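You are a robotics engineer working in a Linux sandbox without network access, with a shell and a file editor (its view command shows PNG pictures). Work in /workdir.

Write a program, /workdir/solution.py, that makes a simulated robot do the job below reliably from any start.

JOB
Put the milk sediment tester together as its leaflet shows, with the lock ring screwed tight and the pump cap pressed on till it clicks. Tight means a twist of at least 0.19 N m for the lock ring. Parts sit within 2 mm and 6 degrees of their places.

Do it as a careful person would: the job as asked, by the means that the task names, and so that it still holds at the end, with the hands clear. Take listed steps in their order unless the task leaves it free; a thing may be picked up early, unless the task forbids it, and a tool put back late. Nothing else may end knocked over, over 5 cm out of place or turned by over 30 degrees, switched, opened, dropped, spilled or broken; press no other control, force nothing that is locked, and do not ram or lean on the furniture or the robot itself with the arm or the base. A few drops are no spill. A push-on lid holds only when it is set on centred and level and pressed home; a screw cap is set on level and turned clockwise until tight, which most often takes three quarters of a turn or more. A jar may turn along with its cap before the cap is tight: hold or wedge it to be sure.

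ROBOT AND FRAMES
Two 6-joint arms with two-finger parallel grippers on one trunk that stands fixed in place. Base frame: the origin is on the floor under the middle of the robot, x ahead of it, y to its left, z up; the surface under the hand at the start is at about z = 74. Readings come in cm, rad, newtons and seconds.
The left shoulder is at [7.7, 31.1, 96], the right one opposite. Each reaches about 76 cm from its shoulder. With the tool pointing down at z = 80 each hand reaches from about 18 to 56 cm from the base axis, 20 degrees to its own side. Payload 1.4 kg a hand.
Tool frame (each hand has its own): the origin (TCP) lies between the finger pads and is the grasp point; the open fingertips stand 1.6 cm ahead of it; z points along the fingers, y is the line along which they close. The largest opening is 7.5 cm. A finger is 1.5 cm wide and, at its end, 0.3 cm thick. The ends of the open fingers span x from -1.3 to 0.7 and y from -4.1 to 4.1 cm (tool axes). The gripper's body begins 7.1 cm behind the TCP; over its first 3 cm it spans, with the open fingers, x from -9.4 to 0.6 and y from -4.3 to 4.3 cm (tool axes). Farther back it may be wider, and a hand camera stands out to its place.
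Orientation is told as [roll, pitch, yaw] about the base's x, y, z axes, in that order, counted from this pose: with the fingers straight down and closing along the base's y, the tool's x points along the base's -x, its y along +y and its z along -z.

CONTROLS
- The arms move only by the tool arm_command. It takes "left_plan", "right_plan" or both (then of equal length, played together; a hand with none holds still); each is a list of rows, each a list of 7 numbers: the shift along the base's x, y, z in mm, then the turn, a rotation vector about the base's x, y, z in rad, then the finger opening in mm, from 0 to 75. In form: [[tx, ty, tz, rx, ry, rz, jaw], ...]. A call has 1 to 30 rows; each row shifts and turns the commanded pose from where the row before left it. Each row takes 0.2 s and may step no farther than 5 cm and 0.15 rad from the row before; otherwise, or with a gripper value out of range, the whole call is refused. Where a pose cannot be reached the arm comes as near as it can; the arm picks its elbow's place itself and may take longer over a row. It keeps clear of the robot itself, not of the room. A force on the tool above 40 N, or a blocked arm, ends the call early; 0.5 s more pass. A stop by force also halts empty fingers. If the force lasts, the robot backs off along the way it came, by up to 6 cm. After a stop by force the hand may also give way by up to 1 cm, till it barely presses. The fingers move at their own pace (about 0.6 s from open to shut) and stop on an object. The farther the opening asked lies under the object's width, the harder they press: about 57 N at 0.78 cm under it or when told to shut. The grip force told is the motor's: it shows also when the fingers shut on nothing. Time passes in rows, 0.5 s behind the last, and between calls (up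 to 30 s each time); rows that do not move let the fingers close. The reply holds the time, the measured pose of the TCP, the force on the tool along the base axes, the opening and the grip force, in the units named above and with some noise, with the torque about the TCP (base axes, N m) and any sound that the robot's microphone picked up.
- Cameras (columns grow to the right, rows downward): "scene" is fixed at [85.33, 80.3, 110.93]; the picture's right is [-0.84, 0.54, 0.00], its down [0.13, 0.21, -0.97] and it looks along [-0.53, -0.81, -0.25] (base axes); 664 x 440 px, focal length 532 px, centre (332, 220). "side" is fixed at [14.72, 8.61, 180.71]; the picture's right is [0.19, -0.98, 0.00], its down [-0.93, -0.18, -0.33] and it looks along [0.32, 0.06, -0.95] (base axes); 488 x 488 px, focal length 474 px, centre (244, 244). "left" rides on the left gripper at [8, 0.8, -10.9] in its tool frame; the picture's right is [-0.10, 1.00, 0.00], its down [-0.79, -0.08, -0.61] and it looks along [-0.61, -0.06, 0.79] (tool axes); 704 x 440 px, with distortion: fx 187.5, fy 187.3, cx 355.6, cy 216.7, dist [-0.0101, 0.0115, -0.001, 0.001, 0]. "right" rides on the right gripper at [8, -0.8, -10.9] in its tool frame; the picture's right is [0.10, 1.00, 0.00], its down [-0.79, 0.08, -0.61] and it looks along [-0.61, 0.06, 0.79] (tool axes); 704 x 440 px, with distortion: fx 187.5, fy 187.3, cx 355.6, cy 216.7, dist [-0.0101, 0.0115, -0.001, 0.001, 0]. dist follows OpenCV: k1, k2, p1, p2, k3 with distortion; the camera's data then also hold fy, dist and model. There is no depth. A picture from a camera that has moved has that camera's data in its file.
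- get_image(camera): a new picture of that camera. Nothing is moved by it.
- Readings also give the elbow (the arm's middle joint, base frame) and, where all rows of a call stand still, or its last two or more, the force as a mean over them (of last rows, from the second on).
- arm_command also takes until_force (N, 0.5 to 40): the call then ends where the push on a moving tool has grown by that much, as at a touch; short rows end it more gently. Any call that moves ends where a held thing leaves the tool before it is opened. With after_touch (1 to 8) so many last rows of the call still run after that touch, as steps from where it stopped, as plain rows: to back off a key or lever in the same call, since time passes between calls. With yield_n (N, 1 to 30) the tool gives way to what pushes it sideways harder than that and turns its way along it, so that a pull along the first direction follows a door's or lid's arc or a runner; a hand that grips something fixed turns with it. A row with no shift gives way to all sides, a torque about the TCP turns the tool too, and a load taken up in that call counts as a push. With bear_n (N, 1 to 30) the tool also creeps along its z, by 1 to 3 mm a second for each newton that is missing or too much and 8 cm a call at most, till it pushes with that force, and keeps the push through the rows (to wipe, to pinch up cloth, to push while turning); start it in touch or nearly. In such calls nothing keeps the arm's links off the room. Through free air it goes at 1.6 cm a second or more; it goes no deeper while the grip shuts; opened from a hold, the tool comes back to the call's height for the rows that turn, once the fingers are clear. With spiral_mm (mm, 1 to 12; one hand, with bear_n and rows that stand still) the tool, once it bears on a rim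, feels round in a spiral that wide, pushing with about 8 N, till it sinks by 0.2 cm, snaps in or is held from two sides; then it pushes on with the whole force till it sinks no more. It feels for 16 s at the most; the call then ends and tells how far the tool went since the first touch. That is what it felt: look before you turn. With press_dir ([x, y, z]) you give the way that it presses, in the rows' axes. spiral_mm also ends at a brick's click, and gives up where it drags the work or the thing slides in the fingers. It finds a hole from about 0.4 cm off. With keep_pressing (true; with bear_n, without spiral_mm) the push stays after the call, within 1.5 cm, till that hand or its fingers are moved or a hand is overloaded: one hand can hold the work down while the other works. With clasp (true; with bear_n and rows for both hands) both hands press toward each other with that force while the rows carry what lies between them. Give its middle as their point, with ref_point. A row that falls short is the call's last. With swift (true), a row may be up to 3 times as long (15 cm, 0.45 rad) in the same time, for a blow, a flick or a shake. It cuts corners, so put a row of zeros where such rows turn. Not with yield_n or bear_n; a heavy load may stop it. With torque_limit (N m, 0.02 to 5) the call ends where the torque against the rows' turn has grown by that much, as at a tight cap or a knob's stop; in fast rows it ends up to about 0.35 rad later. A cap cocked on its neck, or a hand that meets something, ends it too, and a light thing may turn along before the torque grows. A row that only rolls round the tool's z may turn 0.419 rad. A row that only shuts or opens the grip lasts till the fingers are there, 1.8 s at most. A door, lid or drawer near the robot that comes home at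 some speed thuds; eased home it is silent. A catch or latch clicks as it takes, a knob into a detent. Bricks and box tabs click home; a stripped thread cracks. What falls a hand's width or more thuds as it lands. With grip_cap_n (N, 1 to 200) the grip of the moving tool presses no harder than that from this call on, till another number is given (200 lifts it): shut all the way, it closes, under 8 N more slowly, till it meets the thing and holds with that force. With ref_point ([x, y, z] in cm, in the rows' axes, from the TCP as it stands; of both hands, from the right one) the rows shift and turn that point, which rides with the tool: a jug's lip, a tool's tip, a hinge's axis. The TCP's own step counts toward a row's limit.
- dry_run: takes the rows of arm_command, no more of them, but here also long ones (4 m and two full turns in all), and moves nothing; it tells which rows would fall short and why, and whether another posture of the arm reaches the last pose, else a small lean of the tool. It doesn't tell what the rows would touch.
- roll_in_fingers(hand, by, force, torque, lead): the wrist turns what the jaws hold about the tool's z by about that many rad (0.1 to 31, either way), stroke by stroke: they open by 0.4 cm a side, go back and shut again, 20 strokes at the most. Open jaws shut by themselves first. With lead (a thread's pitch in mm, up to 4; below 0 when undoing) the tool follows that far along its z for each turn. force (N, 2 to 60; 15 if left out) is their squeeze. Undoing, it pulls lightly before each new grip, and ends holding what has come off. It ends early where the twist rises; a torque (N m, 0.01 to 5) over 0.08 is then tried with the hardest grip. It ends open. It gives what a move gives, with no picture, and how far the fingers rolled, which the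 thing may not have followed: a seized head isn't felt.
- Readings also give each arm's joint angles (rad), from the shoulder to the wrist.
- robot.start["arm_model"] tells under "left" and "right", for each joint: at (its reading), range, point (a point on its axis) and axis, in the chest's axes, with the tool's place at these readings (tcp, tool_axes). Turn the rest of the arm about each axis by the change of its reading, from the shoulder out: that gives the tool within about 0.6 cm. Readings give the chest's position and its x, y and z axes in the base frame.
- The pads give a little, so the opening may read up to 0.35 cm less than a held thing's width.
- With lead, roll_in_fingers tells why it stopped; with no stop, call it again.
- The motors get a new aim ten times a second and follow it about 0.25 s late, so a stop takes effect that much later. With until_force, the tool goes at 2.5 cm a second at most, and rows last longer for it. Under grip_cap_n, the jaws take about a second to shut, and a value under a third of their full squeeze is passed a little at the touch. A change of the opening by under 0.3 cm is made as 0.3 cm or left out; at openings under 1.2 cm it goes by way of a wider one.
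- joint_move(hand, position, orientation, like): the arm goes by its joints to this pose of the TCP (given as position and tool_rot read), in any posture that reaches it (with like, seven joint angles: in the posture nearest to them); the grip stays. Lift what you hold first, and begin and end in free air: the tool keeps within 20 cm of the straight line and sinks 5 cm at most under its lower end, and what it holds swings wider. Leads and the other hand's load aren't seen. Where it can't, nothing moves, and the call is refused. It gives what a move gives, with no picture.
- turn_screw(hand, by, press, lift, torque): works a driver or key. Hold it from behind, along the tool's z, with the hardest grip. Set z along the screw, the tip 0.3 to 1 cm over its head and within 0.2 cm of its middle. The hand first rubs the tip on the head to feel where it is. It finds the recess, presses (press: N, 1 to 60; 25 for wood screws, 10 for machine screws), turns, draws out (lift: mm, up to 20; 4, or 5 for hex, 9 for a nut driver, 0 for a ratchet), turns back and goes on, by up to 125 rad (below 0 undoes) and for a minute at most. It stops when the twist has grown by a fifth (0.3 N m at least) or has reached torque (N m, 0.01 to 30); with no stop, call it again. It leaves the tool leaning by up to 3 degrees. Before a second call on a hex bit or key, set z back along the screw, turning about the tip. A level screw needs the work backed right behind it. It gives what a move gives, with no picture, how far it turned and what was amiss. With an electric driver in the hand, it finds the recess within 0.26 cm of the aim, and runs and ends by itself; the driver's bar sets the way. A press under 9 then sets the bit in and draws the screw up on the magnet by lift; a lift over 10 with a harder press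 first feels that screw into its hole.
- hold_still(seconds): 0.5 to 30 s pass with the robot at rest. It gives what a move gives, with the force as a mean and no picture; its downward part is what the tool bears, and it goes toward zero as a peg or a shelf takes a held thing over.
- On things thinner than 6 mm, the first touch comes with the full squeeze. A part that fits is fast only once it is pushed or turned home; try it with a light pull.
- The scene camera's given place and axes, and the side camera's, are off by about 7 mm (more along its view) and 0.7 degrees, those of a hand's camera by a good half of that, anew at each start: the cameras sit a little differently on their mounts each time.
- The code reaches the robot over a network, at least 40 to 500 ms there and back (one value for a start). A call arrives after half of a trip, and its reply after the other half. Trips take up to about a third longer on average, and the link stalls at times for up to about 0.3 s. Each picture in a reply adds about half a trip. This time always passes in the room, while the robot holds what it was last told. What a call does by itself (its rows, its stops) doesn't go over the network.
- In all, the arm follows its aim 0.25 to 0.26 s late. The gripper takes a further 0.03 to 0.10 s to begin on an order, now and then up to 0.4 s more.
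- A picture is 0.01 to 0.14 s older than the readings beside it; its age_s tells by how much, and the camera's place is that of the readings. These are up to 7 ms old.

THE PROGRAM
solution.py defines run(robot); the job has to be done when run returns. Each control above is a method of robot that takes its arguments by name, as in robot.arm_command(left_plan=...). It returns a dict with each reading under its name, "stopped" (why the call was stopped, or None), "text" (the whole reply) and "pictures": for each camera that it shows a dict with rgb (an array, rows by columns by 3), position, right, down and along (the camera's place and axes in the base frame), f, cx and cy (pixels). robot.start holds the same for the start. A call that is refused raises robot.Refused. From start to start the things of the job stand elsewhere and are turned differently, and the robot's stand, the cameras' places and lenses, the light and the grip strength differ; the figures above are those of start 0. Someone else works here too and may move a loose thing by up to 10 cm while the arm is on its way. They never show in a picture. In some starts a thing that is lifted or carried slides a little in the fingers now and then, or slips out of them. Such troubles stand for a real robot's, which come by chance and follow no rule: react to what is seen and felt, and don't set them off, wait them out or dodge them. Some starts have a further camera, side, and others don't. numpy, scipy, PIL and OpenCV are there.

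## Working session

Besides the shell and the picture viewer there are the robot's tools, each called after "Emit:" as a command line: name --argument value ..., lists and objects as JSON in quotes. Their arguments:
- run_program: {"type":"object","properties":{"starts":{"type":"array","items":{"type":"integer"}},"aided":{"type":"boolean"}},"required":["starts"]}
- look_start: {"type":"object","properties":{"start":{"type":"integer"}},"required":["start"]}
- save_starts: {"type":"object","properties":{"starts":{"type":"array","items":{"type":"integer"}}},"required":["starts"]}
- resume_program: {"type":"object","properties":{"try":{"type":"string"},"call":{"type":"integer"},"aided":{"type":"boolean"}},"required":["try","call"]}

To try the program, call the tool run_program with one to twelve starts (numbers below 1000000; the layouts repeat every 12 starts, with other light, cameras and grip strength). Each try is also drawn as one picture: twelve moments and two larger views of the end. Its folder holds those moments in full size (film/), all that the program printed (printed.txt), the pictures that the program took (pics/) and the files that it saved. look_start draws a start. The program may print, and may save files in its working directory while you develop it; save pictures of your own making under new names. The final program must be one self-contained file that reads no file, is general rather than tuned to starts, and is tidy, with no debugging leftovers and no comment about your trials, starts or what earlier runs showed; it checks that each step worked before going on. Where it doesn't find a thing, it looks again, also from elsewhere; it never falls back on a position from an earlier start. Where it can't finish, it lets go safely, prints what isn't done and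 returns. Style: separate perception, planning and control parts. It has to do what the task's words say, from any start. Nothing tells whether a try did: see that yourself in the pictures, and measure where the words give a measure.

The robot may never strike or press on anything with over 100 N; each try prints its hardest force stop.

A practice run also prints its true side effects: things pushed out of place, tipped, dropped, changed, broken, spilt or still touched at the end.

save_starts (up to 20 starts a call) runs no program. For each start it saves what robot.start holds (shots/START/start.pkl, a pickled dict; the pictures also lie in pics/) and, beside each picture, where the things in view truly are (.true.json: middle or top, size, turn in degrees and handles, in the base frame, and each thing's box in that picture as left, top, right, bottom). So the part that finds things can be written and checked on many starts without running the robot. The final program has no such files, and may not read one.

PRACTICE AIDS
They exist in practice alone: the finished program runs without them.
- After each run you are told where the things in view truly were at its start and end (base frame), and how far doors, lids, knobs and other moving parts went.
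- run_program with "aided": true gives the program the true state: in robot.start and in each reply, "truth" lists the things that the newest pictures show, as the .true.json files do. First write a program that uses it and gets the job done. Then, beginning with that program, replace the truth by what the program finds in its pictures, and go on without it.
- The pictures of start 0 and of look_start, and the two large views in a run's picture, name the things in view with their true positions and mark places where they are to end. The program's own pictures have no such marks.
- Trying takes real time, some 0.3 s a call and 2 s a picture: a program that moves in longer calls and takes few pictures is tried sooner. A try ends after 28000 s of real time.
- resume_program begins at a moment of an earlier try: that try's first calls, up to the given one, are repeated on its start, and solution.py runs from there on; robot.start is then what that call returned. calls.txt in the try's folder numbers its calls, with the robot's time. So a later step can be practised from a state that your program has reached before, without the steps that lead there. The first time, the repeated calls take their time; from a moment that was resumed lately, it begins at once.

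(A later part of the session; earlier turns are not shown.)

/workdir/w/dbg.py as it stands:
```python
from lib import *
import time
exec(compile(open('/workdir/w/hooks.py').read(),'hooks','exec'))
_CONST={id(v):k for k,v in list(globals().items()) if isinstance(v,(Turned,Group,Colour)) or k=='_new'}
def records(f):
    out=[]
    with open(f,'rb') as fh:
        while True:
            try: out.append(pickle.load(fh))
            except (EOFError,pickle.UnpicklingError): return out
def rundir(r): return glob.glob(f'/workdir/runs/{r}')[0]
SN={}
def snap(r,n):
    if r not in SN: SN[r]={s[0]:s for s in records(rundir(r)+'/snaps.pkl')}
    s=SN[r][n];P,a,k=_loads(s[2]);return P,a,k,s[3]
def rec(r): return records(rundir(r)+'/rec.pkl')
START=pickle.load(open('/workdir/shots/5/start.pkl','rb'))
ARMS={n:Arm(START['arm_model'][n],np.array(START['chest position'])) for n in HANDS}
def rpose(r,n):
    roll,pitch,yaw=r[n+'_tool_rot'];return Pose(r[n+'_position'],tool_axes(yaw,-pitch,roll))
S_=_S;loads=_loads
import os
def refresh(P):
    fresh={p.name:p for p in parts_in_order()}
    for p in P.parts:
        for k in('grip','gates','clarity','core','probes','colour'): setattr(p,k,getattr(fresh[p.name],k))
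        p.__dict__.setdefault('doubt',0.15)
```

```bash
cd /workdir; cat src/f_plan.py
```

```text
# ======================================================================================
# Planning: clearances, routes, grasps and viewpoints
# ======================================================================================

def box_body(frame, low, high):
    low, high = np.array(low, float), np.array(high, float)
    return Body(Block(high - low, 0.1, 0), frame @ Pose((*(low + high)[:2] / 2, low[2])))


TRUNK = box_body(Pose(), (-30, -50, 0), (12, 50, 91))


def obstacles(place, but=None):
    """The known things, and the room that is left to whatever stands beside and behind the work place."""
    if place.foot is None:
        return [TRUNK]
    frame = place.foot.pose
    beside = [((-40, 39, 0), (40, 99, 10)), ((-40, -99, 0), (40, -39, 10)), ((-40, -99, 0), (40, -50, 35)),
              ((15, 33, 0), (60, 99, 28)), ((15, -99, 0), (60, -33, 28))]
    drain = box_body(frame, (4, -0.6, 0), DRAIN + (0.5, 0.6, 3.2))
    behind = place.leaflet or box_body(frame, (12, -33, 0), (60, 33, 28))
    return [TRUNK, drain, behind, *(box_body(frame, *box) for box in beside), *place.others(but)]


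class ArmBulk:
    """An arm as an obstacle for the other one, with the berth that the robot itself keeps."""
    HAND = np.array([(-1, 0, -1, 4), (-3.5, 0, -6, 6), (-4.4, 0, -12, 5.5), (-4.4, 0, -17, 4.5), (2.5, 0, -11, 3), (8.5, 0, -11.8, 2.5)])
    BERTH = 1.5

    def __init__(self, hand, joints):
        tools = hand.errors.tool(np.atleast_2d(joints))
        links, radii = hand.arm.link_spheres(np.atleast_2d(joints) + hand.errors.values[:6])
        self.middles = np.concatenate([tools.apply(self.HAND[:, :3]), links], 1).reshape(-1, 3)
        self.radii = np.tile(np.r_[self.HAND[:, 3], radii], len(links)) + self.BERTH

    def gap(self, X):
        return (cdist(X.reshape(-1, 3), self.middles) - self.radii).min(1).reshape(X.shape[:-1])


class Space:
    """The room that an arm has, with its fingers at one opening and perhaps a part in them."""

    def __init__(self, hand, obstacles, opening, load=None, floor=BENCH):
        self.arm, self.errors, self.tried, self.obstacles, self.floor = hand.arm, hand.errors, hand.tried, obstacles, floor
        self.spheres = Gripper(opening).spheres
        if load is not None:
            self.spheres = np.vstack([self.spheres, np.pad(load.in_hand.apply(surface_points(load.shape)), ((0, 0), (0, 1)))])

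    def gaps(self, q):
        """For each row of joint angles, the gap at each sphere of the hand and the arm."""
        links, radii = self.arm.link_spheres(q + self.errors.values[:6])
        X = np.concatenate([self.errors.tool(q).apply(self.spheres[:, :3]), links], 1)
        return np.min([X[..., 2] - self.floor, *(body.gap(X) for body in self.obstacles)], 0) - np.r_[self.spheres[:, 3], radii]

    def clearance(self, q):
        return self.gaps(q).min(1)

    def span(self, a, b):
        """About how far the hand travels between two sets of joint angles."""
        return norm((a - b) * (45, 45, 35, 25, 20, 10), axis=-1)


def plan_route(space, start, goal):
    """Joint angles to pass, in straight lines, on a short way to the goal that is as clear as can be had."""
    for margin, growth in ((2.0, 0.15), (1.5, 0.06), (0.7, 0.0)):
        route = route_with(space, start, goal, margin, growth)
        if route is not None:
            return route
    raise Failure("there is no clear way for the arm")


def route_with(space, start, goal, margin, growth):
    """A route that keeps the margin, or near its ends gains clearance at this rate; None if there is none."""
    ends = space.errors.tool(np.array([start, goal]))
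    rise, back, end = combinations([0, 3, 7, 13, 20], [0, 3, 7, 13], [0, 1])
    vias = ends[end].shifted(np.outer(rise, UP) + back[:, None] * unit((space.arm.base - ends.p[end]) * (1, 1, 0)))
    swivel, reach, tilt = combinations(np.linspace(start[0], goal[0], 3), [24, 34], deg([10, 40]))
    homes = Pose(space.arm.base + reach[:, None] * level(swivel) + UP * (BENCH + 26), tool_axes(swivel, tilt))
    nodes = np.vstack([space.errors.readings_for(vias[rise + back > 0]), space.errors.readings_for(homes)])
    nodes = np.vstack([start, goal, nodes[space.arm.leeway(nodes) > deg(2)]])
    at_ends = space.clearance(nodes[:2]) - 0.2

    def clear(q):
        growing = [gap + growth * space.span(q, at) for gap, at in zip(at_ends, nodes)]
        return space.clearance(q) >= np.minimum(margin, np.minimum(*growing))

    nodes = nodes[clear(nodes)]
    costs, checked = space.span(nodes[:, None], nodes) + 4, set()
    while True:
        lengths, before = dijkstra(costs, indices=0, return_predecessors=True)
        if not np.isfinite(lengths[1]):
            return None
        path = [1]
        while path[0]:
            path.insert(0, before[path[0]])
        legs = [leg for leg in zip(path, path[1:]) if leg not in checked]
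        if not legs:
            return nodes[path[1:]]
        for a, b in legs:
            checked.add((a, b))
            if not clear(np.linspace(nodes[a], nodes[b], 2 + int(costs[a, b] / 1.5))).all():
                costs[a, b] = costs[b, a] = np.inf
                break


def way_out(tool):
    """The direction in which open fingers leave a part."""
    return unit(UP - tool.axis)


def access(tools, rise):
    """Shifts from a tool's pose at a part along the ways in and out: with open fingers, and up with the part."""
    return [0 * UP, 3 * way_out(tools), 6 * way_out(tools), *np.outer(np.linspace(3, rise, 1 + int(rise / 5)), UP)]


def awkwardness(space, tools, shifts, allowance=0.15):
    """How ill each pose suits the arm, counting the poses shifted from it too; infinite if it won't do."""
    q = np.array([space.errors.readings_for(tools.shifted(shift)) for shift in shifts])
    leeway = space.arm.leeway(q).min(0)
    cost = 3 * (1 - leeway / deg(16)).clip(min=0) ** 2 + 0.5 * (q[0, :, 4] - np.pi / 2) ** 2 + 0.15 * q[0, :, 5] ** 2
    cost[(leeway < deg(3)) | (tools.apply(space.spheres[:, :3])[..., 2].min(1) < space.floor - allowance)] = np.inf
    for pose in space.tried:
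        cost += 1.5 * np.exp(-((tools.p - pose.p) ** 2).sum(1) / 9 - 4 * ((tools.R - pose.R) ** 2).sum((1, 2)))
    tips = np.flatnonzero(space.spheres[:, 2] > -0.5)
    near, far = np.full((2, len(cost)), 9.0)
    for stage in q:
        rows = np.flatnonzero(np.isfinite(cost))
        gaps = space.gaps(stage[rows])
        near[rows] = np.minimum(near[rows], gaps[:, tips].min(1))
        far[rows] = np.minimum(far[rows], np.delete(gaps, tips, 1).min(1))
        cost[np.minimum(near, far) < -allowance] = np.inf
    return cost + 6 * (0.25 - near).clip(min=0) + 3 * (1 - far / 1.2).clip(min=0) ** 2


class Holds:
    """The ways to hold a part: tool poses in its frame, by kind (rows) and by azimuth (columns)."""
    ANGLES = deg([-90, -75, -60, -45, -30, -20, -10, 0, 10, 20, 25, 30, 35, 40, 45, 50, 53, 56, 59, 62, 66, 70, 75, 80, 90])
    INVERTED_ANGLES = deg([-78, -66, -55, -45, -35, 0, 20, 30, 40, 50, 56, 66, 78])
    BALL_ANGLES = deg([-135, -110, -90, -65, -40, 0, 25, 45, 60, 75, 90, 100, 110, 120, 130, 138])
    BALL_SKEWS = deg([0, 12, -12, 24, -24, 36, -36, 48, -48])  # of the line along which the fingers close, out of square with the axis
    AZIMUTHS = deg(np.arange(0, 360, 10))

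    def __init__(self, part):
        grip, shape = part.grip, part.shape
        self.opening = min(grip.width + 1.5, 7.5)
        tools, angles = [self.tools_at(self.ANGLES, grip.depth, grip.low)], [self.ANGLES]
        if grip.low_inverted is not None:
            inverted = Pose(UP * shape.height, axis_rot(0, np.pi))
            tools.append(inverted @ self.tools_at(self.INVERTED_ANGLES, grip.depth, grip.low_inverted))
            angles.append(np.pi - self.INVERTED_ANGLES)
        costs = [((angle - deg(grip.angle)) / deg(25)) ** 2 for angle in angles]
        if shape.ball:
            skews, slants = combinations(self.BALL_SKEWS, self.BALL_ANGLES)
            R = axis_rot(2, self.AZIMUTHS) @ (axis_rot(0, skews) @ tool_axes(0, slants))[:, None]
            tools.append(Pose(UP * shape.ball[1] - times(R, (-0.1, 0, 0.9)), R))
            costs.append(20 + 10 * np.abs(skews))
        self.tools = Pose(np.concatenate([t.p for t in tools]), np.concatenate([t.R for t in tools]))
        spheres = Gripper(self.opening).spheres
        room = (shape.gap(self.tools[:, 0].apply(spheres[:, :3])) - spheres[:, 3]).min(1)
        self.costs = np.where(room > 0, np.concatenate(costs), np.inf)

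    @classmethod
    def tools_at(cls, angles, depth, low, azimuths=None):
        azimuths = cls.AZIMUTHS if azimuths is None else azimuths
        angle, azimuth = np.meshgrid(angles, azimuths, indexing="ij")
        inset = np.where(angle > 0, np.clip(0.6 * np.cos(angle) ** 2, depth, 2 * depth), 0.6)
        point = Gripper.CORNER - inset[..., None] * (1, 0, 0) - (0, 0, depth)
        height = low + depth * np.cos(angle) + inset * np.abs(np.sin(angle))
        R = tool_axes(azimuth, angle)
        return Pose(height[..., None] * UP - times(R, point), R)

    def rate(self, space, pose, rise, kinds=None):
        """The awkwardness of each hold with the part at this pose, where it must also move up by rise."""
        costs = np.full(self.tools.p.shape[:2], np.inf)
        kinds = np.isfinite(self.costs if kinds is None else self.costs + kinds)
        tools = pose @ self.tools[kinds]
        tools = Pose(tools.p.reshape(-1, 3), tools.R.reshape(-1, 3, 3))
        costs[kinds] = (awkwardness(space, tools, access(tools, rise)) + 4 * tools.R[:, 2, 1] ** 2).reshape(-1, len(self.AZIMUTHS))
        return costs


@dataclasses.dataclass
class Transfer:
    """One carry of a part: by which hand, how held, and to its seat or else to a stage."""
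    hand: object
    opening: float
    hold: Pose
    stage: Pose = None
    cost: float = 0.0


def entry_rise(place, part):
    """How far over its seat a part begins its way down."""
    gate = part.gates[0]
    return place.thing(gate.mate).pose.p[2] + gate.height + 2.5 - place.seat_of(part).p[2]


def crowding(hand, tools):
    """A cost for tool poses at the tester that leave the other hand no good view from the side."""
    wanted = heading_of(tools.p - hand.arm.base) - hand.side * deg(15)
    return 2 * wrapped(heading_of(tools.R[..., 1]) - np.pi / 2 - wanted) ** 2


def blindness(space, part, tools, place):
    """A cost for tool poses from which other things hide the part from the hand's camera."""
    eyes = (tools @ space.errors.mount).p
    points = part.pose.apply(part.probes[::3] + 0.2 * UP)
    hidden = np.zeros((len(points), *eyes.shape[:-1]), bool)
    for (k, point), thing in itertools.product(enumerate(points), place.others(part)):
        if thing.gap(point) < 15:
            hidden[k] |= thing.hides(eyes.reshape(-1, 3), point).reshape(eyes.shape[:-1])
    return 1.5 * hidden.mean(0) ** 2


def best_transfer(place, part, hands, later=None):
    """The best way to take a part to its seat, or to a stage from which there is a better one.

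    With later, the work place as it will be at the part's turn, it is taken to a stage in any case.
    """
    holds, seat, then = Holds(part), place.seat_of(part), later or place
    spaces = [Space(hand, obstacles(place, but=part), holds.opening) for hand in hands]
    picks = np.array([holds.rate(space, part.pose, 3) + blindness(space, part, part.pose @ holds.tools, place) for space in spaces])
    seats = np.array([holds.rate(Space(hand, obstacles(then, but=part), holds.opening), seat, entry_rise(then, part))
                      + crowding(hand, seat @ holds.tools) for hand in hands])
    seats -= min(seats.min(), 1e9)

    def best(starts, ends, stage=None):
        costs = starts.min(2) + ends.min(2) + holds.costs * (1 if stage is None else 0.1)
        h, kind = np.unravel_index(costs.argmin(), costs.shape)
        return Transfer(hands[h], holds.opening, holds.tools[kind, starts[h, kind].argmin()], stage, costs[h, kind])

    options = [] if later else [best(picks, seats)]
    if later or options[0].cost > 6:
        useful = np.minimum(*(np.where(costs < costs.min() + 3, 0, np.inf) for costs in (picks.min(2), seats.min(2) + holds.costs)))
        for stage in stages(place, part, hands):
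            there = np.array([holds.rate(space, stage, 3, kinds) for space, kinds in zip(spaces, useful)])
            options.append(best(picks, there, stage))
            options[-1].cost += best(there, seats).cost + 4 + 0.02 * norm(stage.p - part.pose.p) - 0.5 * min(options[-1].cost, 6)
    return min(options, key=lambda option: option.cost, default=Transfer(None, 0, None, cost=np.inf))


def plan_transfer(place, hands):
    """The part to move next, and how. One that the growing tester would shut in is moved out beforehand."""
    part = place.next_part
    if part.shape is BARREL:
        for waiting in place.parts[place.parts.index(part) + 1:]:
            later = place.at_turn_of(waiting)
            cost = best_transfer(later, waiting, hands).cost
            if cost > 8 and (early := best_transfer(place, waiting, hands, later)).cost < cost - 2:
                return waiting, early
    return part, best_transfer(place, part, hands)


def plan_setting(space, hand, part, goals, rise):
    """The tool pose that best sets a held part at one of the goals, turned anyhow about its own axis."""
    spins = Pose(np.zeros((72, 3)), axis_rot(2, deg(np.arange(0, 360, 5))))
    options = [goal @ spins @ part.in_hand.inverse for goal in goals]
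    tools = Pose(np.vstack([o.p for o in options]), np.vstack([o.R for o in options]))
    costs = awkwardness(space, tools, access(tools, rise), 0.35) + 4 * tools.R[:, 2, 1] ** 2 + crowding(hand, tools)
    if not np.isfinite(costs.min()):
        raise Failure("it can't be set down as it is held")
    return tools[costs.argmin()]


def free_spots(place, part):
    """Spots on the bench with room for the part and a hand round it, the roomiest first."""
    spots = place.foot.pose.apply(np.array(combinations(np.arange(-14, 3, 2), np.arange(-26, 27, 2), [0])).T)
    room = np.min([body.gap(spots + UP * z) for body in obstacles(place, but=part) for z in (0.3, 2.5)], 0)
    order = np.argsort(-np.minimum(room, 9) + 0.05 * norm(spots - part.pose.p, axis=1))
    return spots[order][room[order] > part.shape.radius + 2]


def stages(place, part, hands):
    """Poses in which the part could be laid down for a new hold."""
    spots = free_spots(place, part)
    for hand in hands:
        near = spots[np.abs(norm((spots - hand.arm.base)[:, :2], axis=1) - 36) < 6]
        for spot in near[:1]:
            radial = heading_of(spot - hand.arm.base)
            for axis in (UP, *level(radial + deg([0, 45, -45, 90, -90, 180]))):
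                if axis[2] or part.shape.height > 2:
                    body = Body(part.shape, Pose(spot - 0.5 * part.shape.height * axis, rot_between(UP, axis)))
                    yield body.pose.shifted(UP * (BENCH - lowest(body)))


def plan_viewpoint(space, probe, targets, scene, distances, elevations, across=None):
    """Joint angles from which the hand's camera sees the targets well; if asked, at right angles to a heading."""
    azimuth, elevation, distance, pan, dip = combinations(deg(np.arange(-135, 136, 15)), deg(elevations), distances,
                                                          deg([-40, -20, 0, 20, 40]), deg([12, 26]))
    eyes = targets.mean(0) + distance[:, None] * (np.outer(np.sin(elevation), UP) - np.cos(elevation)[:, None] * level(azimuth))
    R = tool_axes(azimuth + pan, np.pi / 2 - elevation - dip)
    tools = Pose(eyes - R @ space.errors.mount.p, R)
    q = space.errors.readings_for(tools)
    leeway = space.arm.leeway(q)
    cost = 0.12 * distance + 2 * np.abs(elevation - deg(elevations[0])) + (1 - leeway / deg(15)).clip(min=0) ** 2 + 0.3 * (q[:, 4] - np.pi / 2) ** 2
    if across is not None:
        cost += 3 * np.cos(azimuth - across) ** 2
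    order = np.argsort(cost)
    order = order[leeway[order] > deg(4)]
    order = order[space.clearance(q[order]) > 1.5][:40]
    if not len(order):
        raise Failure("there is no place to look from")
    for k in order:
        probe.pose = tools[k] @ space.errors.mount
        cost[k] += 4 * (1 - probe.sees(targets, scene).mean())
    return q[order[cost[order].argmin()]]


def plan_strokes(place, ring, hands):
    """The hand for screwing the ring, and its poses along a stroke with the ring at z = 0."""
    headings, best = deg(np.arange(130, -131, -5)), (np.inf,)
    for hand, tilt in itertools.product(hands, deg([63, 66, 69])):
        space = Space(hand, obstacles(place, but=ring), 7.5)
        tools = Holds.tools_at([tilt], 0.9, 2.7, headings)[0].shifted(place.foot.pose.p)
        costs = awkwardness(space, tools.shifted(UP * ring.seat), [0 * UP, UP])
        for count in (21, 17, 13, 9):
            worst = np.lib.stride_tricks.sliding_window_view(costs, count).max(1)
            k = worst.argmin()
            best = min(best, (worst[k] + 40 / count, hand, tools[k:k + count]), key=first)
    if not np.isfinite(best[0]):
        raise Failure("there is no room to turn it")
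    return best[1:]


def plan_press(place, cap, hands):
    """The hold on the cap with which a push down asks least of the soft wrist."""
    holds, best = Holds(cap), (np.inf,)
    for hand in hands:
        costs = holds.rate(Space(hand, obstacles(place, but=cap), holds.opening), cap.pose, 3)
        for index in zip(*np.nonzero(np.isfinite(costs[:len(Holds.ANGLES)]) & (Holds.ANGLES[:, None] > deg(28)))):
            q = hand.errors.readings_for(cap.pose @ holds.tools[index])
            levers = hand.arm.jacobian(q + hand.errors.values[:6], cap.pose.p)[2]
            cost = costs[index] + 0.5 * np.abs(levers[3:]).max()
            best = min(best, (cost, Transfer(hand, holds.opening, holds.tools[index])), key=first)
    if not np.isfinite(best[0]):
        raise Failure("there is no way to take hold of it")
    return best[1]
```

```bash
cd /workdir; cat src/c_percept.py src/d_calib.py
```

```text
# ======================================================================================
# Perception: pictures and the fitting of shapes to their edges
# ======================================================================================

class Estimate:
    """A pose to be refined, with what was believed of it before."""
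    size = 6

    def __init__(self, pose):
        self.pose, self.prior, self.information = pose, None, None

    def believe(self, shift, turn, axes=np.eye(3), pose=None):
        """Take pose (else the present one) as a prior, with these deviations along and about the axes."""
        frame = np.kron(np.eye(2), axes)
        self.prior = pose or self.pose
        self.information = frame * np.r_[np.broadcast_to(shift, 3), np.broadcast_to(turn, 3)] ** -2.0 @ frame.T
        return self

    def error(self):
        return self.pose.minus(self.prior)

    def step(self, delta):
        self.pose = self.pose.stepped(delta)


class Body(Estimate):
    def __init__(self, shape, pose):
        super().__init__(pose)
        self.shape = shape

    def hides(self, X, eye):
        return self.shape.hides(self.pose.local(X), self.pose.local(eye))

    def gap(self, X):
        return self.shape.gap(self.pose.local(X))


class View(Estimate):
    """A picture with the pose of its camera (x right, y down, z along)."""
    blockers = ()

    def __init__(self, picture):
        axes = orthonormal(np.array([picture["right"], picture["down"], picture["along"]], float).T)
        super().__init__(Pose(picture["position"], axes))
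        self.rgb = np.ascontiguousarray(picture["rgb"], np.uint8)
        self.focal = np.array([picture["f"], picture.get("fy", picture["f"])], float)
        self.centre = np.array([picture["cx"], picture["cy"]], float)
        self.dist = np.array(picture.get("dist", np.zeros(5)), float)

    def image(self):
        return self.rgb.astype(np.float32)

    def field(self):
        return edge_field(self.image, 0.9)

    def bench_colour(self):
        X = lattice(1, 0.05, [(14, 0, 0), (0, 36, 0)]) + (47, -4, BENCH)
        colours = self.sample(self.project(X[self.sees(X)]), method=cv2.INTER_LINEAR) if self.sees(X).any() else self.image[0]
        green = colours[:, 1] > 1.05 * np.maximum(colours[:, 0], colours[:, 2])
        return np.median(colours[green] if green.sum() > 20 else colours, 0) + 1

    def project(self, X):
        P = self.pose.local(X)
        z = np.maximum(P[..., 2], 0.05)
        x, y = P[..., 0] / z, P[..., 1] / z
        k1, k2, p1, p2, k3 = self.dist
        r2 = np.minimum(x * x + y * y, 5.0)
        k = 1 + r2 * (k1 + r2 * (k2 + r2 * k3))
        u = x * k + 2 * p1 * x * y + p2 * (r2 + 2 * x * x)
        v = y * k + 2 * p2 * x * y + p1 * (r2 + 2 * y * y)
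        return np.stack([u, v], -1) * self.focal + self.centre

    def normalised(self, pixels):
        K = np.array([[self.focal[0], 0, self.centre[0]], [0, self.focal[1], self.centre[1]], [0, 0, 1]])
        points = np.asarray(pixels, float).reshape(-1, 1, 2)
        return cv2.undistortPointsIter(points, K, self.dist, None, None, (3, 30, 1e-9)).reshape(-1, 2)

    def frames(self, X, border=4):
        uv, (rows, columns) = self.project(X), self.rgb.shape[:2]
        inside = (uv > border).all(-1) & (uv < [columns - 1 - border, rows - 1 - border]).all(-1)
        return inside & (self.pose.local(X)[..., 2] > 1.0)

    def sees(self, X, scene=()):
        """Which points lie in the picture and are hidden neither by a hand nor by the scene."""
        seen = self.frames(X)
        for thing in [*self.blockers, *scene]:
            if seen.any():
                seen[seen] = ~thing.hides(X[seen], self.pose.p)
        return seen

    def pixel_size(self, X):
        return max(self.pose.local(X)[2], 0.4 * norm(X - self.pose.p)) / self.focal[0]

    def sample(self, uv, image=None, method=cv2.INTER_CUBIC):
        image = self.image if image is None else image
        flat = uv.reshape(-1, 2).clip(-99, 9999).astype(np.float32)
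        grid = np.r_[flat, np.zeros((-len(flat) % 256, 2), np.float32)].reshape(-1, 256, 2)
        values = cv2.remap(image, grid, None, method, borderMode=cv2.BORDER_REPLICATE)
        return values.reshape(grid.shape[0] * 256, -1)[:len(flat)].reshape(*uv.shape[:-1], -1)


def edge_field(image, blur, faint=0.16):
    """Per pixel the direction of the edge as (cos 2a, sin 2a), fading to zero where there is none."""
    smooth = cv2.GaussianBlur(np.sqrt(image.clip(min=0) + 10), (0, 0), blur)
    gx, gy = cv2.Sobel(smooth, -1, 1, 0, scale=0.125), cv2.Sobel(smooth, -1, 0, 1, scale=0.125)
    xx, yy, xy = (gx * gx).sum(2), (gy * gy).sum(2), (gx * gy).sum(2)
    energy = xx + yy + 1e-9
    gain = 1 / (energy + faint * np.sqrt(energy) + faint ** 2 / 2)
    return np.dstack([(xx - yy) * gain, 2 * xy * gain])


class Outline:
    """The edges of a body that a view should show."""

    def __init__(self, view, body, scene=(), spacing=2.0):
        eye = body.pose.local(view.pose.p)
        rows = body.shape.edges(eye, spacing * view.pixel_size(body.pose.p))
        if len(rows):
            rows = rows[view.sees(body.pose.apply(rows[:, :3]), [b for b in scene if b is not body])]
        self.view, self.body = view, body
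        self.points, self.tangents, self.kind, self.weight, self.label = rows[:, :3], rows[:, 3:6], *rows[:, 6:].T

    def place(self):
        """The samples in the world, their pixels and their normals in the picture."""
        X = self.body.pose.apply(self.points)
        uv = self.view.project(X)
        t = unit(self.view.project(X + 0.01 * self.tangents @ self.body.pose.R.T) - uv)
        return X, uv, np.c_[t[:, 1], -t[:, 0]]

    def support(self, shifts=None):
        """Sum of the picture's agreement with the samples, for each shift of the body, and its most."""
        shifts = np.zeros((1, 3)) if shifts is None else shifts
        if not len(self.points):
            return np.zeros(len(shifts)), 0.0
        X, _, n = self.place()
        field = self.view.sample(self.view.project(X + shifts[:, None]), self.view.field, cv2.INTER_LINEAR)
        wanted = np.c_[n[:, 0] ** 2 - n[:, 1] ** 2, 2 * n[:, 0] * n[:, 1]] * self.weight[:, None]
        return (field * wanted).sum((1, 2)), self.weight.sum()

    def cede(self, rival):
        """Give up the samples that fall on the edges of another outline."""
        if len(self.points) and len(rival.points):
            (_, uv, n), (_, rival_uv, rival_n) = self.place(), rival.place()
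            across = n @ rival_uv.T - (n * uv).sum(1)[:, None]
            self.weight = self.weight * ~((cdist(uv, rival_uv) < 2.5) & (np.abs(across) < 1.1) & (np.abs(n @ rival_n.T) > 0.95)).any(1)

    def search(self, reach):
        """Look across each sample, up to reach pixels, for the picture's edge."""
        _, uv, n = self.place()
        s = np.arange(-reach - 3.0, reach + 3.01, 0.5)
        along = np.c_[-n[:, 1], n[:, 0]]
        pixels = uv[:, None, None] + s[:, None, None] * n[:, None, None] + np.array([-1, 0, 1])[:, None] * along[:, None, None]
        profile = self.view.sample(pixels).mean(2)
        x = np.arange(-4, 5) * 0.5
        bell = np.exp(-x * x / (2 * 0.65 ** 2))
        slope = x * bell / (x * x * bell).sum()
        trough = (x * x - (x * x * bell).sum() / bell.sum()) * bell
        windows = np.lib.stride_tricks.sliding_window_view(profile, 9, axis=1)
        response = np.where(self.kind[:, None] == DARK_LINE,
                            (windows.mean(2) @ (4 * trough / np.abs(trough).sum())).clip(min=0),
                            norm(windows @ slope, axis=2))
        s, before, here, after = s[5:-5], response[:, :-2], response[:, 1:-1], response[:, 2:]
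        peak = (here >= before) & (here > after)
        merit = peak * np.sqrt(here) * np.exp(-0.5 * (s / (0.6 * reach + 0.3)) ** 2)
        i, k = np.arange(len(uv)), merit.argmax(1)
        bend = np.minimum(before[i, k] - 2 * here[i, k] + after[i, k], -1e-6)
        offset = s[k] + 0.25 * ((before[i, k] - after[i, k]) / bend).clip(-1, 1)
        strength = here[i, k] * peak[i, k]
        self.found = uv + offset[:, None] * n
        self.trust = self.weight * strength ** 2 / (strength ** 2 + 9.0 ** 2)
        self.scale = 0.3 * reach + 0.05

    def misses(self):
        _, uv, n = self.place()
        return ((self.found - uv) * n).sum(1)

    def linearise(self):
        X, uv, n = self.place()
        miss = ((self.found - uv) * n).sum(1)
        a = np.stack([((self.view.project(X + 0.01 * e) - uv) * n).sum(1) for e in np.eye(3)], 1) / 0.01
        w = np.sqrt(self.trust / (1 + (miss / self.scale) ** 2) ** 2) / 0.6
        J = np.c_[a, np.cross(X - self.body.pose.p, a), -a, -np.cross(X - self.view.pose.p, a)] * w[:, None]
        return [self.body, self.view], J.T @ J, -J.T @ (miss * w)


def solve_step(free, factors):
    """One Gauss-Newton step on the free estimates; gives the covariance of each."""
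    ends = np.cumsum([e.size for e in free])
    span = {id(e): np.arange(end - e.size, end) for e, end in zip(free, ends)}
    H, g = 1e-4 * np.eye(ends[-1]), np.zeros(ends[-1])
    for e in free:
        if e.information is not None:
            H[np.ix_(span[id(e)], span[id(e)])] += e.information
            g[span[id(e)]] += e.information @ e.error()
    for factor in factors:
        members, Hf, gf = factor.linearise()
        index = np.concatenate([span.get(id(e), np.full(e.size, -1)) for e in members])
        own = np.flatnonzero(index >= 0)
        H[np.ix_(index[own], index[own])] += Hf[np.ix_(own, own)]
        g[index[own]] += gf[own]
    covariance = np.linalg.inv(H)
    delta = -covariance @ g
    for e in free:
        e.step(delta[span[id(e)]])
        e.covariance = covariance[np.ix_(span[id(e)], span[id(e)])]


def fit(views, bodies, free, reaches=(3, 2, 1.5), scene=(), factors=()):
    """Move the free views and bodies until the bodies' edges lie on those in the pictures."""
    scene = [*bodies, *(b for b in scene if b not in bodies)]
    outlines = []
    for k, reach in enumerate(reaches):
        if k == 0 or reaches[k - 1] > 2:
            outlines = [Outline(v, b, scene) for v in views for b in bodies]
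            outlines = [o for o in outlines if len(o.points) > 3]
        for outline in outlines:
            outline.search(reach)
        for _ in range(3):
            solve_step(free, [*outlines, *factors])
    return outlines


def agreement(views, body, scene=(), shifts=None):
    """How well the pictures bear out a body's edges (about 0 to 0.8), and on how many samples."""
    results = [Outline(v, body, scene, 3.0).support(shifts) for v in views]
    count = sum(r[1] for r in results)
    score = sum(r[0] for r in results) / (count + 5.0)
    return (score[0] if shifts is None else score), count


# ======================================================================================
# Perception: landmarks, and the calibration of the arms by them
# ======================================================================================

class ArmErrors(Estimate):
    """How an arm truly stands, given its readings: offsets of the joints, the tool and the base, and sag."""
    size = 20
    USUAL = np.r_[np.zeros(6), 0.0007, 0.0002, 0.006, np.zeros(11)]
    SPREAD = np.r_[0.008, 0.006, 0.006, 0.05, 0.03, 0.05, 0.0005, 0.0006, 0.003, 0.004, 0.002, [0.08] * 3, [0.004] * 3, [0.25] * 3]
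    PLAY = np.array([0.001, 0.0007, 0.0007, 0.001, 0.0012, 0.0012])  # what no calibration explains

    def __init__(self, arm, mount):
        self.arm, self.mount = arm, mount
        self.values = self.prior = self.USUAL
        self.information = np.diag(self.SPREAD ** -2.0)
        self.last_joints = self.last_play = np.zeros(6)
        home = Pose(arm.base + (25, 0, 96), TOOL_DOWN)  # here the readings are about right whatever the offsets
        self.base_shift = np.c_[-arm.jacobian(arm.inverse(home), home.p)[:3], np.zeros((3, 11)), np.eye(3)]

    def error(self):
        return self.values - self.prior

    def step(self, delta):
        self.values = self.values + delta

    @property
    def tool_offset(self):
        return Pose(self.values[11:14], rot(self.values[14:17]))

    def bend(self, q, with_play=True):
        nearness = np.exp(-0.5 * (norm(q - self.last_joints, axis=-1, keepdims=True) / 0.3) ** 2) if with_play else 0
        return self.values[:6] + np.r_[0, self.values[6:11]] * self.arm.weight_torques(q) + nearness * self.last_play

    def tool(self, q, with_play=True):
        """The true pose of the tool at these joint readings."""
        return self.arm.forward(q + self.bend(q, with_play)).shifted(self.base_shift @ self.values) @ self.tool_offset

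    def readings_for(self, pose):
        q = self.arm.inverse((pose @ self.tool_offset.inverse).shifted(-self.base_shift @ self.values))
        return q - self.bend(q - self.bend(q - self.values[:6]))

    def keep(self):
        """Make the present estimate the prior of the next."""
        self.prior, self.information = self.values, np.linalg.inv(self.covariance)

    def note_play(self, view):
        """Remember by how much a picture found the hand off its calibrated pose."""
        tool = view.pose @ self.mount.inverse
        J = self.arm.jacobian(view.joints, tool.p) * np.repeat([1, 15], 3)[:, None]
        miss = tool.minus(self.tool(view.joints, False)) * np.repeat([1, 15], 3)
        self.last_joints, self.last_play = view.joints, np.linalg.solve(J.T @ J + 4 * np.eye(6), J.T @ miss)


class HandView(View):
    """A picture from a hand's camera, posed by the arm's readings. It ties the camera to the arm."""

    def __init__(self, picture, errors, joints, gripper, others):
        super().__init__(picture)
        self.errors, self.joints, self.gripper, self.others = errors, joints, gripper, others
        self.pose = errors.tool(joints) @ errors.mount

    def features(self):
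        return features(self)

    @property
    def tool(self):
        return self.pose @ self.errors.mount.inverse

    @property
    def blockers(self):
        return [Body(self.gripper, self.tool), *self.others]

    def linearise(self):
        errors, q = self.errors, self.joints
        tool = errors.tool(q, False)
        camera = tool @ errors.mount
        Jq = errors.arm.jacobian(q + errors.values[:6], camera.p - errors.base_shift @ errors.values)
        Jt = np.block([[tool.R, np.cross(tool.R.T, camera.p - tool.p).T], [np.zeros((3, 3)), tool.R]])
        J = np.c_[np.eye(6), -Jq, -(Jq * errors.arm.weight_torques(q))[:, 1:], -Jt, np.zeros((6, 3))]
        J[:3, 6:] -= errors.base_shift
        W = np.linalg.inv((Jq * errors.PLAY ** 2) @ Jq.T + np.diag(np.repeat([0.025, 0.0006], 3) ** 2))
        miss = self.pose.minus(camera)
        W = W / np.sqrt(1 + miss @ W @ miss / 40)
        return [self, errors], J.T @ W @ J, J.T @ W @ miss


def camera_mount(shots):
    """The camera's pose in the tool frame, from where it sees the fingers. shots: (picture, tool, opening)."""
    views, fingers = [View(picture) for picture, _, _ in shots], Body(None, Pose()).believe(0.4, 0.005)
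    shifts = lattice(1.2, 0.15)
    merit = -0.02 * (shifts ** 2).sum(1)
    for view, (_, tool, opening) in zip(views, shots):
        view.pose, fingers.shape = tool.inverse @ view.pose, Gripper(opening)
        merit += agreement([view], fingers, shifts=shifts)[0] / len(shots)
    fingers.pose = Pose(shifts[merit.argmax()])
    for reach in (3, 2, 1.5):
        outlines = []
        for view, (_, _, opening) in zip(views, shots):
            fingers.shape = Gripper(opening)
            outlines.append(Outline(view, fingers))
            outlines[-1].search(reach)
        for _ in range(3):
            solve_step([fingers], outlines)
    return fingers.pose.inverse @ views[0].pose


def features(view, scale=300.0):
    """Rays and descriptors of the picture's distinctive spots, leaving out those on the hands.

    The wide picture is first mapped stereographically, so that a spot looks alike all over it.
    """
    def rays_at(pixels):
        a = (pixels - (400, 310)) / (2 * scale)
        r2 = (a * a).sum(-1, keepdims=True)
        return np.concatenate([2 * a, 1 - r2], -1) / (1 + r2)

    X = view.pose.apply(60 * rays_at(np.stack(np.meshgrid(np.arange(800), np.arange(620)), -1).reshape(-1, 2)))
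    grey = view.sample(view.project(X), cv2.cvtColor(view.rgb, cv2.COLOR_RGB2GRAY)).reshape(620, 800)
    keys, descriptors = cv2.SIFT_create(2500, contrastThreshold=0.012).detectAndCompute(grey, None)
    if not keys:
        return np.zeros((0, 3)), np.zeros((0, 128), np.float32)
    rays = rays_at(np.array([k.pt for k in keys]) - 0.25)
    X = view.pose.apply(60 * rays)
    free = view.frames(X, 8) & ~np.any([b.shape.hides(b.pose.local(X), b.pose.local(view.pose.p), 0.6) for b in view.blockers], 0)
    return rays[free], np.sqrt(descriptors / descriptors.sum(1, keepdims=True))[free]


class Matches:
    """Spots of the room that two views share: the rays to each must lie in one plane with both cameras."""
    NOISE = 0.0025  # rad

    def __init__(self, first, second, tolerance):
        self.views, self.tolerance = [first, second], tolerance
        (a, one), (b, other) = first.features, second.features
        self.rays = a[:0], b[:0]
        if min(len(a), len(b)) < 20 or norm(first.pose.p - second.pose.p) < 2:
            return
        alike = one @ other.T
        best, (next_best, top) = alike.argmax(1), np.partition(alike, -2, axis=1)[:, -2:].T
        own = np.flatnonzero((1 - top < 0.62 * (1 - next_best)) & (alike.argmax(0)[best] == np.arange(len(best))))
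        self.rays = a[own], b[best[own]]
        self.select(np.abs(self.misses()[0]) < tolerance)
        if len(self) >= 12 and tolerance > 0.03:
            _, good = cv2.findEssentialMat(*[r[:, :2] / r[:, 2:] for r in self.rays], np.eye(3), cv2.USAC_MAGSAC, 0.999, 0.006)
            self.select(np.zeros(len(self), bool) if good is None else good.ravel() > 0)

    def __len__(self):
        return len(self.rays[0])

    def select(self, which):
        self.rays = self.rays[0][which], self.rays[1][which]

    def misses(self):
        """Angles by which the rays miss each other, and their derivatives by both cameras' poses."""
        a, b = (rays @ view.pose.R.T for rays, view in zip(self.rays, self.views))
        baseline = self.views[1].pose.p - self.views[0].pose.p
        t = unit(baseline)
        ta, tb, ab = np.cross(t, a), np.cross(t, b), np.cross(a, b)
        spread = np.sqrt((ta * ta + tb * tb).sum(1) + 0.01)
        by_shift = (ab - np.outer(ab @ t, t)) / norm(baseline)
        return ab @ t / spread, np.c_[-by_shift, np.cross(tb, a), by_shift, np.cross(b, ta)] / spread[:, None]

    def points(self):
        """Where the spots are, as far as their rays cross clearly."""
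        a, b = (rays @ view.pose.R.T for rays, view in zip(self.rays, self.views))
        across = np.cross(a, b)
        depth = (np.cross(self.views[1].pose.p - self.views[0].pose.p, b) * across).sum(1) / ((across ** 2).sum(1) + 1e-9)
        return (self.views[0].pose.p + depth[:, None] * a)[(norm(across, axis=1) > 0.08) & (np.abs(self.misses()[0]) < 0.004)]

    def linearise(self):
        miss, J = self.misses()
        scale = max(2.5 * np.median(np.abs(miss)), 0.002)
        w = 1 / (1 + (miss / scale) ** 2) ** 2 / (self.NOISE ** 2 + scale ** 2 / 8)
        return self.views, (J.T * w) @ J, (J.T * w) @ miss
```

```bash
cd /workdir; cat w/x_pad.py; cat w/t25.py; grep -n "" runs/037_start2/log.txt | sed -n '1,400p' | cut -c1-170 | grep -A60 "checkpoint filter" | head -90
```

```text
def _exp(self):
    P=self.place;part=P.next_part
    for k,F in enumerate((1,1,2,4,7,1)):
        part.grip.force=F
        try:
            self.free_hands()
            if part.pose is None: self.seek(part)
            _,t=plan_transfer(P,self.hands);h=t.hand
            self.pick(part,t);_both('picked F',F,'open',h.opening,'true',_S['truth'][part.name]['centre'],'corner over pad foot %.2f'%part.in_hand.local(Gripper.CORNER)[2])
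            if k<5: self.set_down(h,list(stages(P,part,[h])))
            else: self.fit_in(h)
        except Failure as f: _both('FAIL',f)
        for h in self.hands: h.tried.clear()
    raise _Done()
Assembler.assemble=_exp
from dbg import *
# show snapshots: run n1 n2 ...   (each view plain and with overlay)
ims=[];half=float(os.environ.get('H',0));size=int(os.environ.get('S',300))
for n in map(int,sys.argv[2:]):
    P,a,k,T=snap(sys.argv[1],n);name=SN[sys.argv[1]][n][1];part,views=a[:2];refresh(P)
    r=getattr(P,name)(*a,**k);sc=P.others(part)
    t=T.get(part.name)
    if part.pose is None: part.pose=r[1]
    print(n,name,r if name!='search' else r[0],'edges %.2f n=%.0f'%agreement(views,part,sc),'colour %.2f'%part.colour.votes(views,part.pose.apply(part.probes),sc,True).mean(),t and (part.middle-t['centre'])*10,t and t['tilt'])
    for v in views[:2]:
        o=[Outline(v,b,P.things) for b in P.things]
        for oo in ((),o): ims.append(zoomv(v,part.middle,half or max(3.5,part.shape.height*.7),oo,size))
mont(ims,min(len(ims),4),'a.png')
129:[628 1124s] ==== checkpoint filter
130:[628 1124s] PLAN filter pad cost 0.6 left hd -29 tilt 26 stage None
131:[634 1138s] #103 track filter pad True 1.09  est-true [-0.6  0.9 -0.1] tilt 0/0
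132:[638 1144s] #104 track filter pad True 1.00  est-true [-0.5  0.9 -0.1] tilt 0/0
133:[644 1152s] #105 track filter pad True 0.94  est-true [-0.2  0.5 -0.3] tilt 0/0
134:[650 1160s] #106 track filter pad True 0.87  est-true [-0.   0.5 -0.3] tilt 0/0
135:[652 1165s] shut left 3.31
136:[654 1167s] #107 held filter 0.78 off [-91.7 141.4 -38.9] tilt 2.0/1  est-true [-1.3  1.4  0.6] tilt 2/1 in hand [ 0.55 -0.01  1.85]
137:[662 1183s] top merit 0.99
138:[664 1183s] #108 held filter 0.68 off [ 1.1 -2.  33.4] tilt 0.6/1 true off [ 0. -1. 34.] in hand [ 0.44 -0.04  2.03]
139:[670 1191s] #109 held filter 0.74 off [-2.  -0.  12.7] tilt 0.3/1 true off [-2.  1. 13.] in hand [ 0.47 -0.03  2.  ]
140:[676 1199s] #110 held filter 0.80 off [-1.6  0.6  7.1] tilt 1.6/1 true off [-1.  1.  7.] in hand [ 0.51 -0.03  1.99]
141:[679 1202s] #111 held filter 0.64 off [-2.6  1.6  8.6] tilt 0.5/0 true off [-3.  3.  8.] in hand [ 0.46 -0.04  2.02]
142:[689 1215s] #112 held filter 0.58 off [-0.7  0.3 16.5] tilt 0.6/1 true off [-1.  1. 16.] in hand [ 0.46 -0.03  2.04]
143:[694 1221s] #113 held filter 0.69 off [ 0.  -0.6 13.3] tilt 1.2/1 true off [-1.  1. 13.] in hand [ 0.45 -0.04  2.05]
144:[698 1225s] #114 held filter 0.62 off [-0.7 -0.3  7.1] tilt 1.1/1 true off [-1.  1.  7.] in hand [ 0.46 -0.04  2.  ]
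145:[704 1233s] #115 held filter 0.99 off [ 0.4 -3.1  1.8] tilt 4.7/6 true off [ 0. -2.  2.] in hand [ 0.46 -0.04  2.  ]
146:[704 1233s] filter pad: it does not sit properly
147:[704 1233s] ==== checkpoint filter
148:[704 1233s] PLAN filter pad cost 2.2 right hd 70 tilt 25 stage None
149:[710 1250s] #116 track filter pad True 0.78  est-true [-0.7 -0.2 -0.1] tilt 0/6
150:[716 1258s] #117 track filter pad True 0.95  est-true [-0.8 -0.8 -0.1] tilt 0/6
151:[721 1267s] filter pad: something is in the hand's way
152:[721 1267s] ==== checkpoint filter
153:[721 1267s] PLAN filter pad cost 2.2 right hd 90 tilt 35 stage None
154:[724 1272s] #118 track filter pad True 0.93  est-true [ 0.4 -0.  -0.2] tilt 0/0
155:[728 1278s] #119 track filter pad True 0.98  est-true [ 0.5  0.  -0.2] tilt 0/0
156:[731 1282s] #120 track filter pad True 0.96  est-true [ 1.1 -0.9  0.4] tilt 0/0
157:[735 1287s] #121 track filter pad True 0.98  est-true [ 0.6 -0.5  0.1] tilt 0/0
158:[737 1291s] shut right 4.32
159:[737 1291s] filter pad: the fingers missed it
160:[737 1291s] ==== checkpoint filter
161:[752 1328s] #122 held filter 0.59 off [-3.2 -3.4 11.6] tilt 12.3/14 true off [ 0. -9.  6.] in hand [0.69 0.01 1.86]
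162:[752 1328s] ==== checkpoint filter
163:[752 1328s] PLAN filter pad cost 0.7 right hd 50 tilt 22 stage None
164:[757 1337s] #123 track filter pad True 0.95  est-true [-0.6  0.2  0.4] tilt 12/14
165:[760 1342s] #124 track filter pad True 0.95  est-true [ 0.6  1.6 -1.3] tilt 13/14
166:[765 1350s] filter pad: something is in the hand's way
167:[765 1350s] ==== checkpoint filter
168:[765 1350s] PLAN filter pad cost 1.3 left hd -80 tilt 48 stage None
169:[771 1364s] #125 track filter pad True 0.92  est-true [ 0.2 -3.4 -2.2] tilt 9/10
170:[775 1370s] #126 track filter pad True 0.95  est-true [  0.6 -11.3  -2.5] tilt 0/10
171:[776 1374s] filter pad: it lies otherwise than it seemed
172:[776 1374s] ==== checkpoint filter
173:[776 1374s] PLAN filter pad cost 3.4 left hd -70 tilt 35 stage None
174:[779 1377s] #127 track filter pad True 0.72  est-true [-0.4  1.5 -2.4] tilt 0/10
175:[780 1381s] filter pad: it lies otherwise than it seemed
176:[780 1381s] ==== checkpoint filter
177:[780 1381s] PLAN filter pad cost 3.2 right hd -30 tilt 30 stage None
178:[784 1392s] #128 track filter pad True 0.81  est-true [-0.5  0.8 -2.2] tilt 0/10
179:[788 1398s] #129 track filter pad True 0.75  est-true [-2.3  1.   1.4] tilt 0/10
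180:[802 1418s] #130 track filter pad True 0.80  est-true [-4.7  3.7  3.2] tilt 0/10
181:[811 1430s] #131 track filter pad True 0.78  est-true [-4.7  3.8  3.9] tilt 0/10
182:[816 1436s] #132 track filter pad True 0.78  est-true [-5.5  4.2  4.1] tilt 0/10
183:[818 1443s] shut right 0.0
184:[818 1443s] filter pad: the fingers missed it
185:[818 1443s] ==== checkpoint filter
186:[833 1478s] #133 held filter 0.88 off [ 2.7 -3.3  4. ] tilt 2.9/10 true off [ 2. -3.  3.] in hand [ 0.5  -0.    1.92]
187:[833 1478s] ==== checkpoint filter
188:[833 1478s] PLAN filter pad cost 3.4 right hd -10 tilt 27 stage None
189:[838 1487s] #134 track filter pad True 0.76  est-true [-1.6 -0.1  0.6] tilt 0/10
190:[845 1498s] #135 track filter pad True 0.82  est-true [ 0.7  0.3 -2.6] tilt 0/10
191:[849 1503s] #136 track filter pad True 0.70  est-true [ 4.8  0.1 -4.9] tilt 0/10
192:[853 1508s] #137 track filter pad True 0.68  est-true [ 4.8  0.1 -4.9] tilt 0/10
193:[855 1513s] shut right 4.35
194:[855 1513s] filter pad: the fingers missed it
195:[855 1513s] ==== checkpoint filter
196:[868 1545s] #138 held filter 0.91 off [ 3.5 -3.2  2.3] tilt 1.6/8 true off [ 2. -2.  2.] in hand [0.38 0.04 1.96]
197:[868 1545s] ==== checkpoint filter
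198:[868 1545s] PLAN filter pad cost 3.9 right hd -40 tilt 47 stage None
199:[873 1555s] #139 track filter pad True 0.65  est-true [ 0.4 -0.2 -0.8] tilt 0/8
200:[877 1561s] #140 track filter pad False 0.30  est-true [ 0.4 -0.2 -0.8] tilt 0/8
201:[878 1564s] filter pad: it is no longer where it was seen
202:[878 1564s] ==== checkpoint filter
203:[888 1590s] #141 held filter 0.91 off [ 3.3 -2.8  2.7] tilt 6.6/8 true off [ 2. -2.  2.] in hand [0.38 0.04 1.96]
204:[888 1590s] ==== checkpoint filter
205:[888 1590s] PLAN filter pad cost 3.5 left hd -40 tilt 47 stage None
206:[894 1605s] #142 track filter pad True 0.68  est-true [ 1.4 -0.7 -0.3] tilt 0/8
207:[898 1612s] #143 track filter pad True 0.68  est-true [ 1.4 -0.7 -0.3] tilt 0/8
208:[912 1631s] #144 track filter pad True 0.55  est-true [ 0.4 -0.7 -0.3] tilt 0/8
209:[917 1638s] #145 track filter pad True 0.61  est-true [ 1.4 -0.7 -0.3] tilt 0/8
210:[923 1645s] #146 track filter pad True 0.48  est-true [ 1.4 -0.7 -0.3] tilt 0/8
211:[925 1649s] shut left 4.29
212:[925 1649s] filter pad: the fingers missed it
213:[925 1649s] ==== checkpoint filter
214:[937 1674s] #147 held filter 0.87 off [ 3.5 -0.7  5.7] tilt 9.6/8 true off [ 4. -1.  3.] in hand [ 0.64 -0.05  1.97]
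215:[937 1674s] ==== checkpoint filter
216:[937 1674s] PLAN filter pad cost 1.1 right hd 10 tilt 32 stage None
217:[942 1682s] #148 track filter pad True 0.81  est-true [-7.6 -3.   3.3] tilt 8/8
218:[946 1688s] #149 track filter pad True 0.78  est-true [-1.5 -0.6  0. ] tilt 0/8
```

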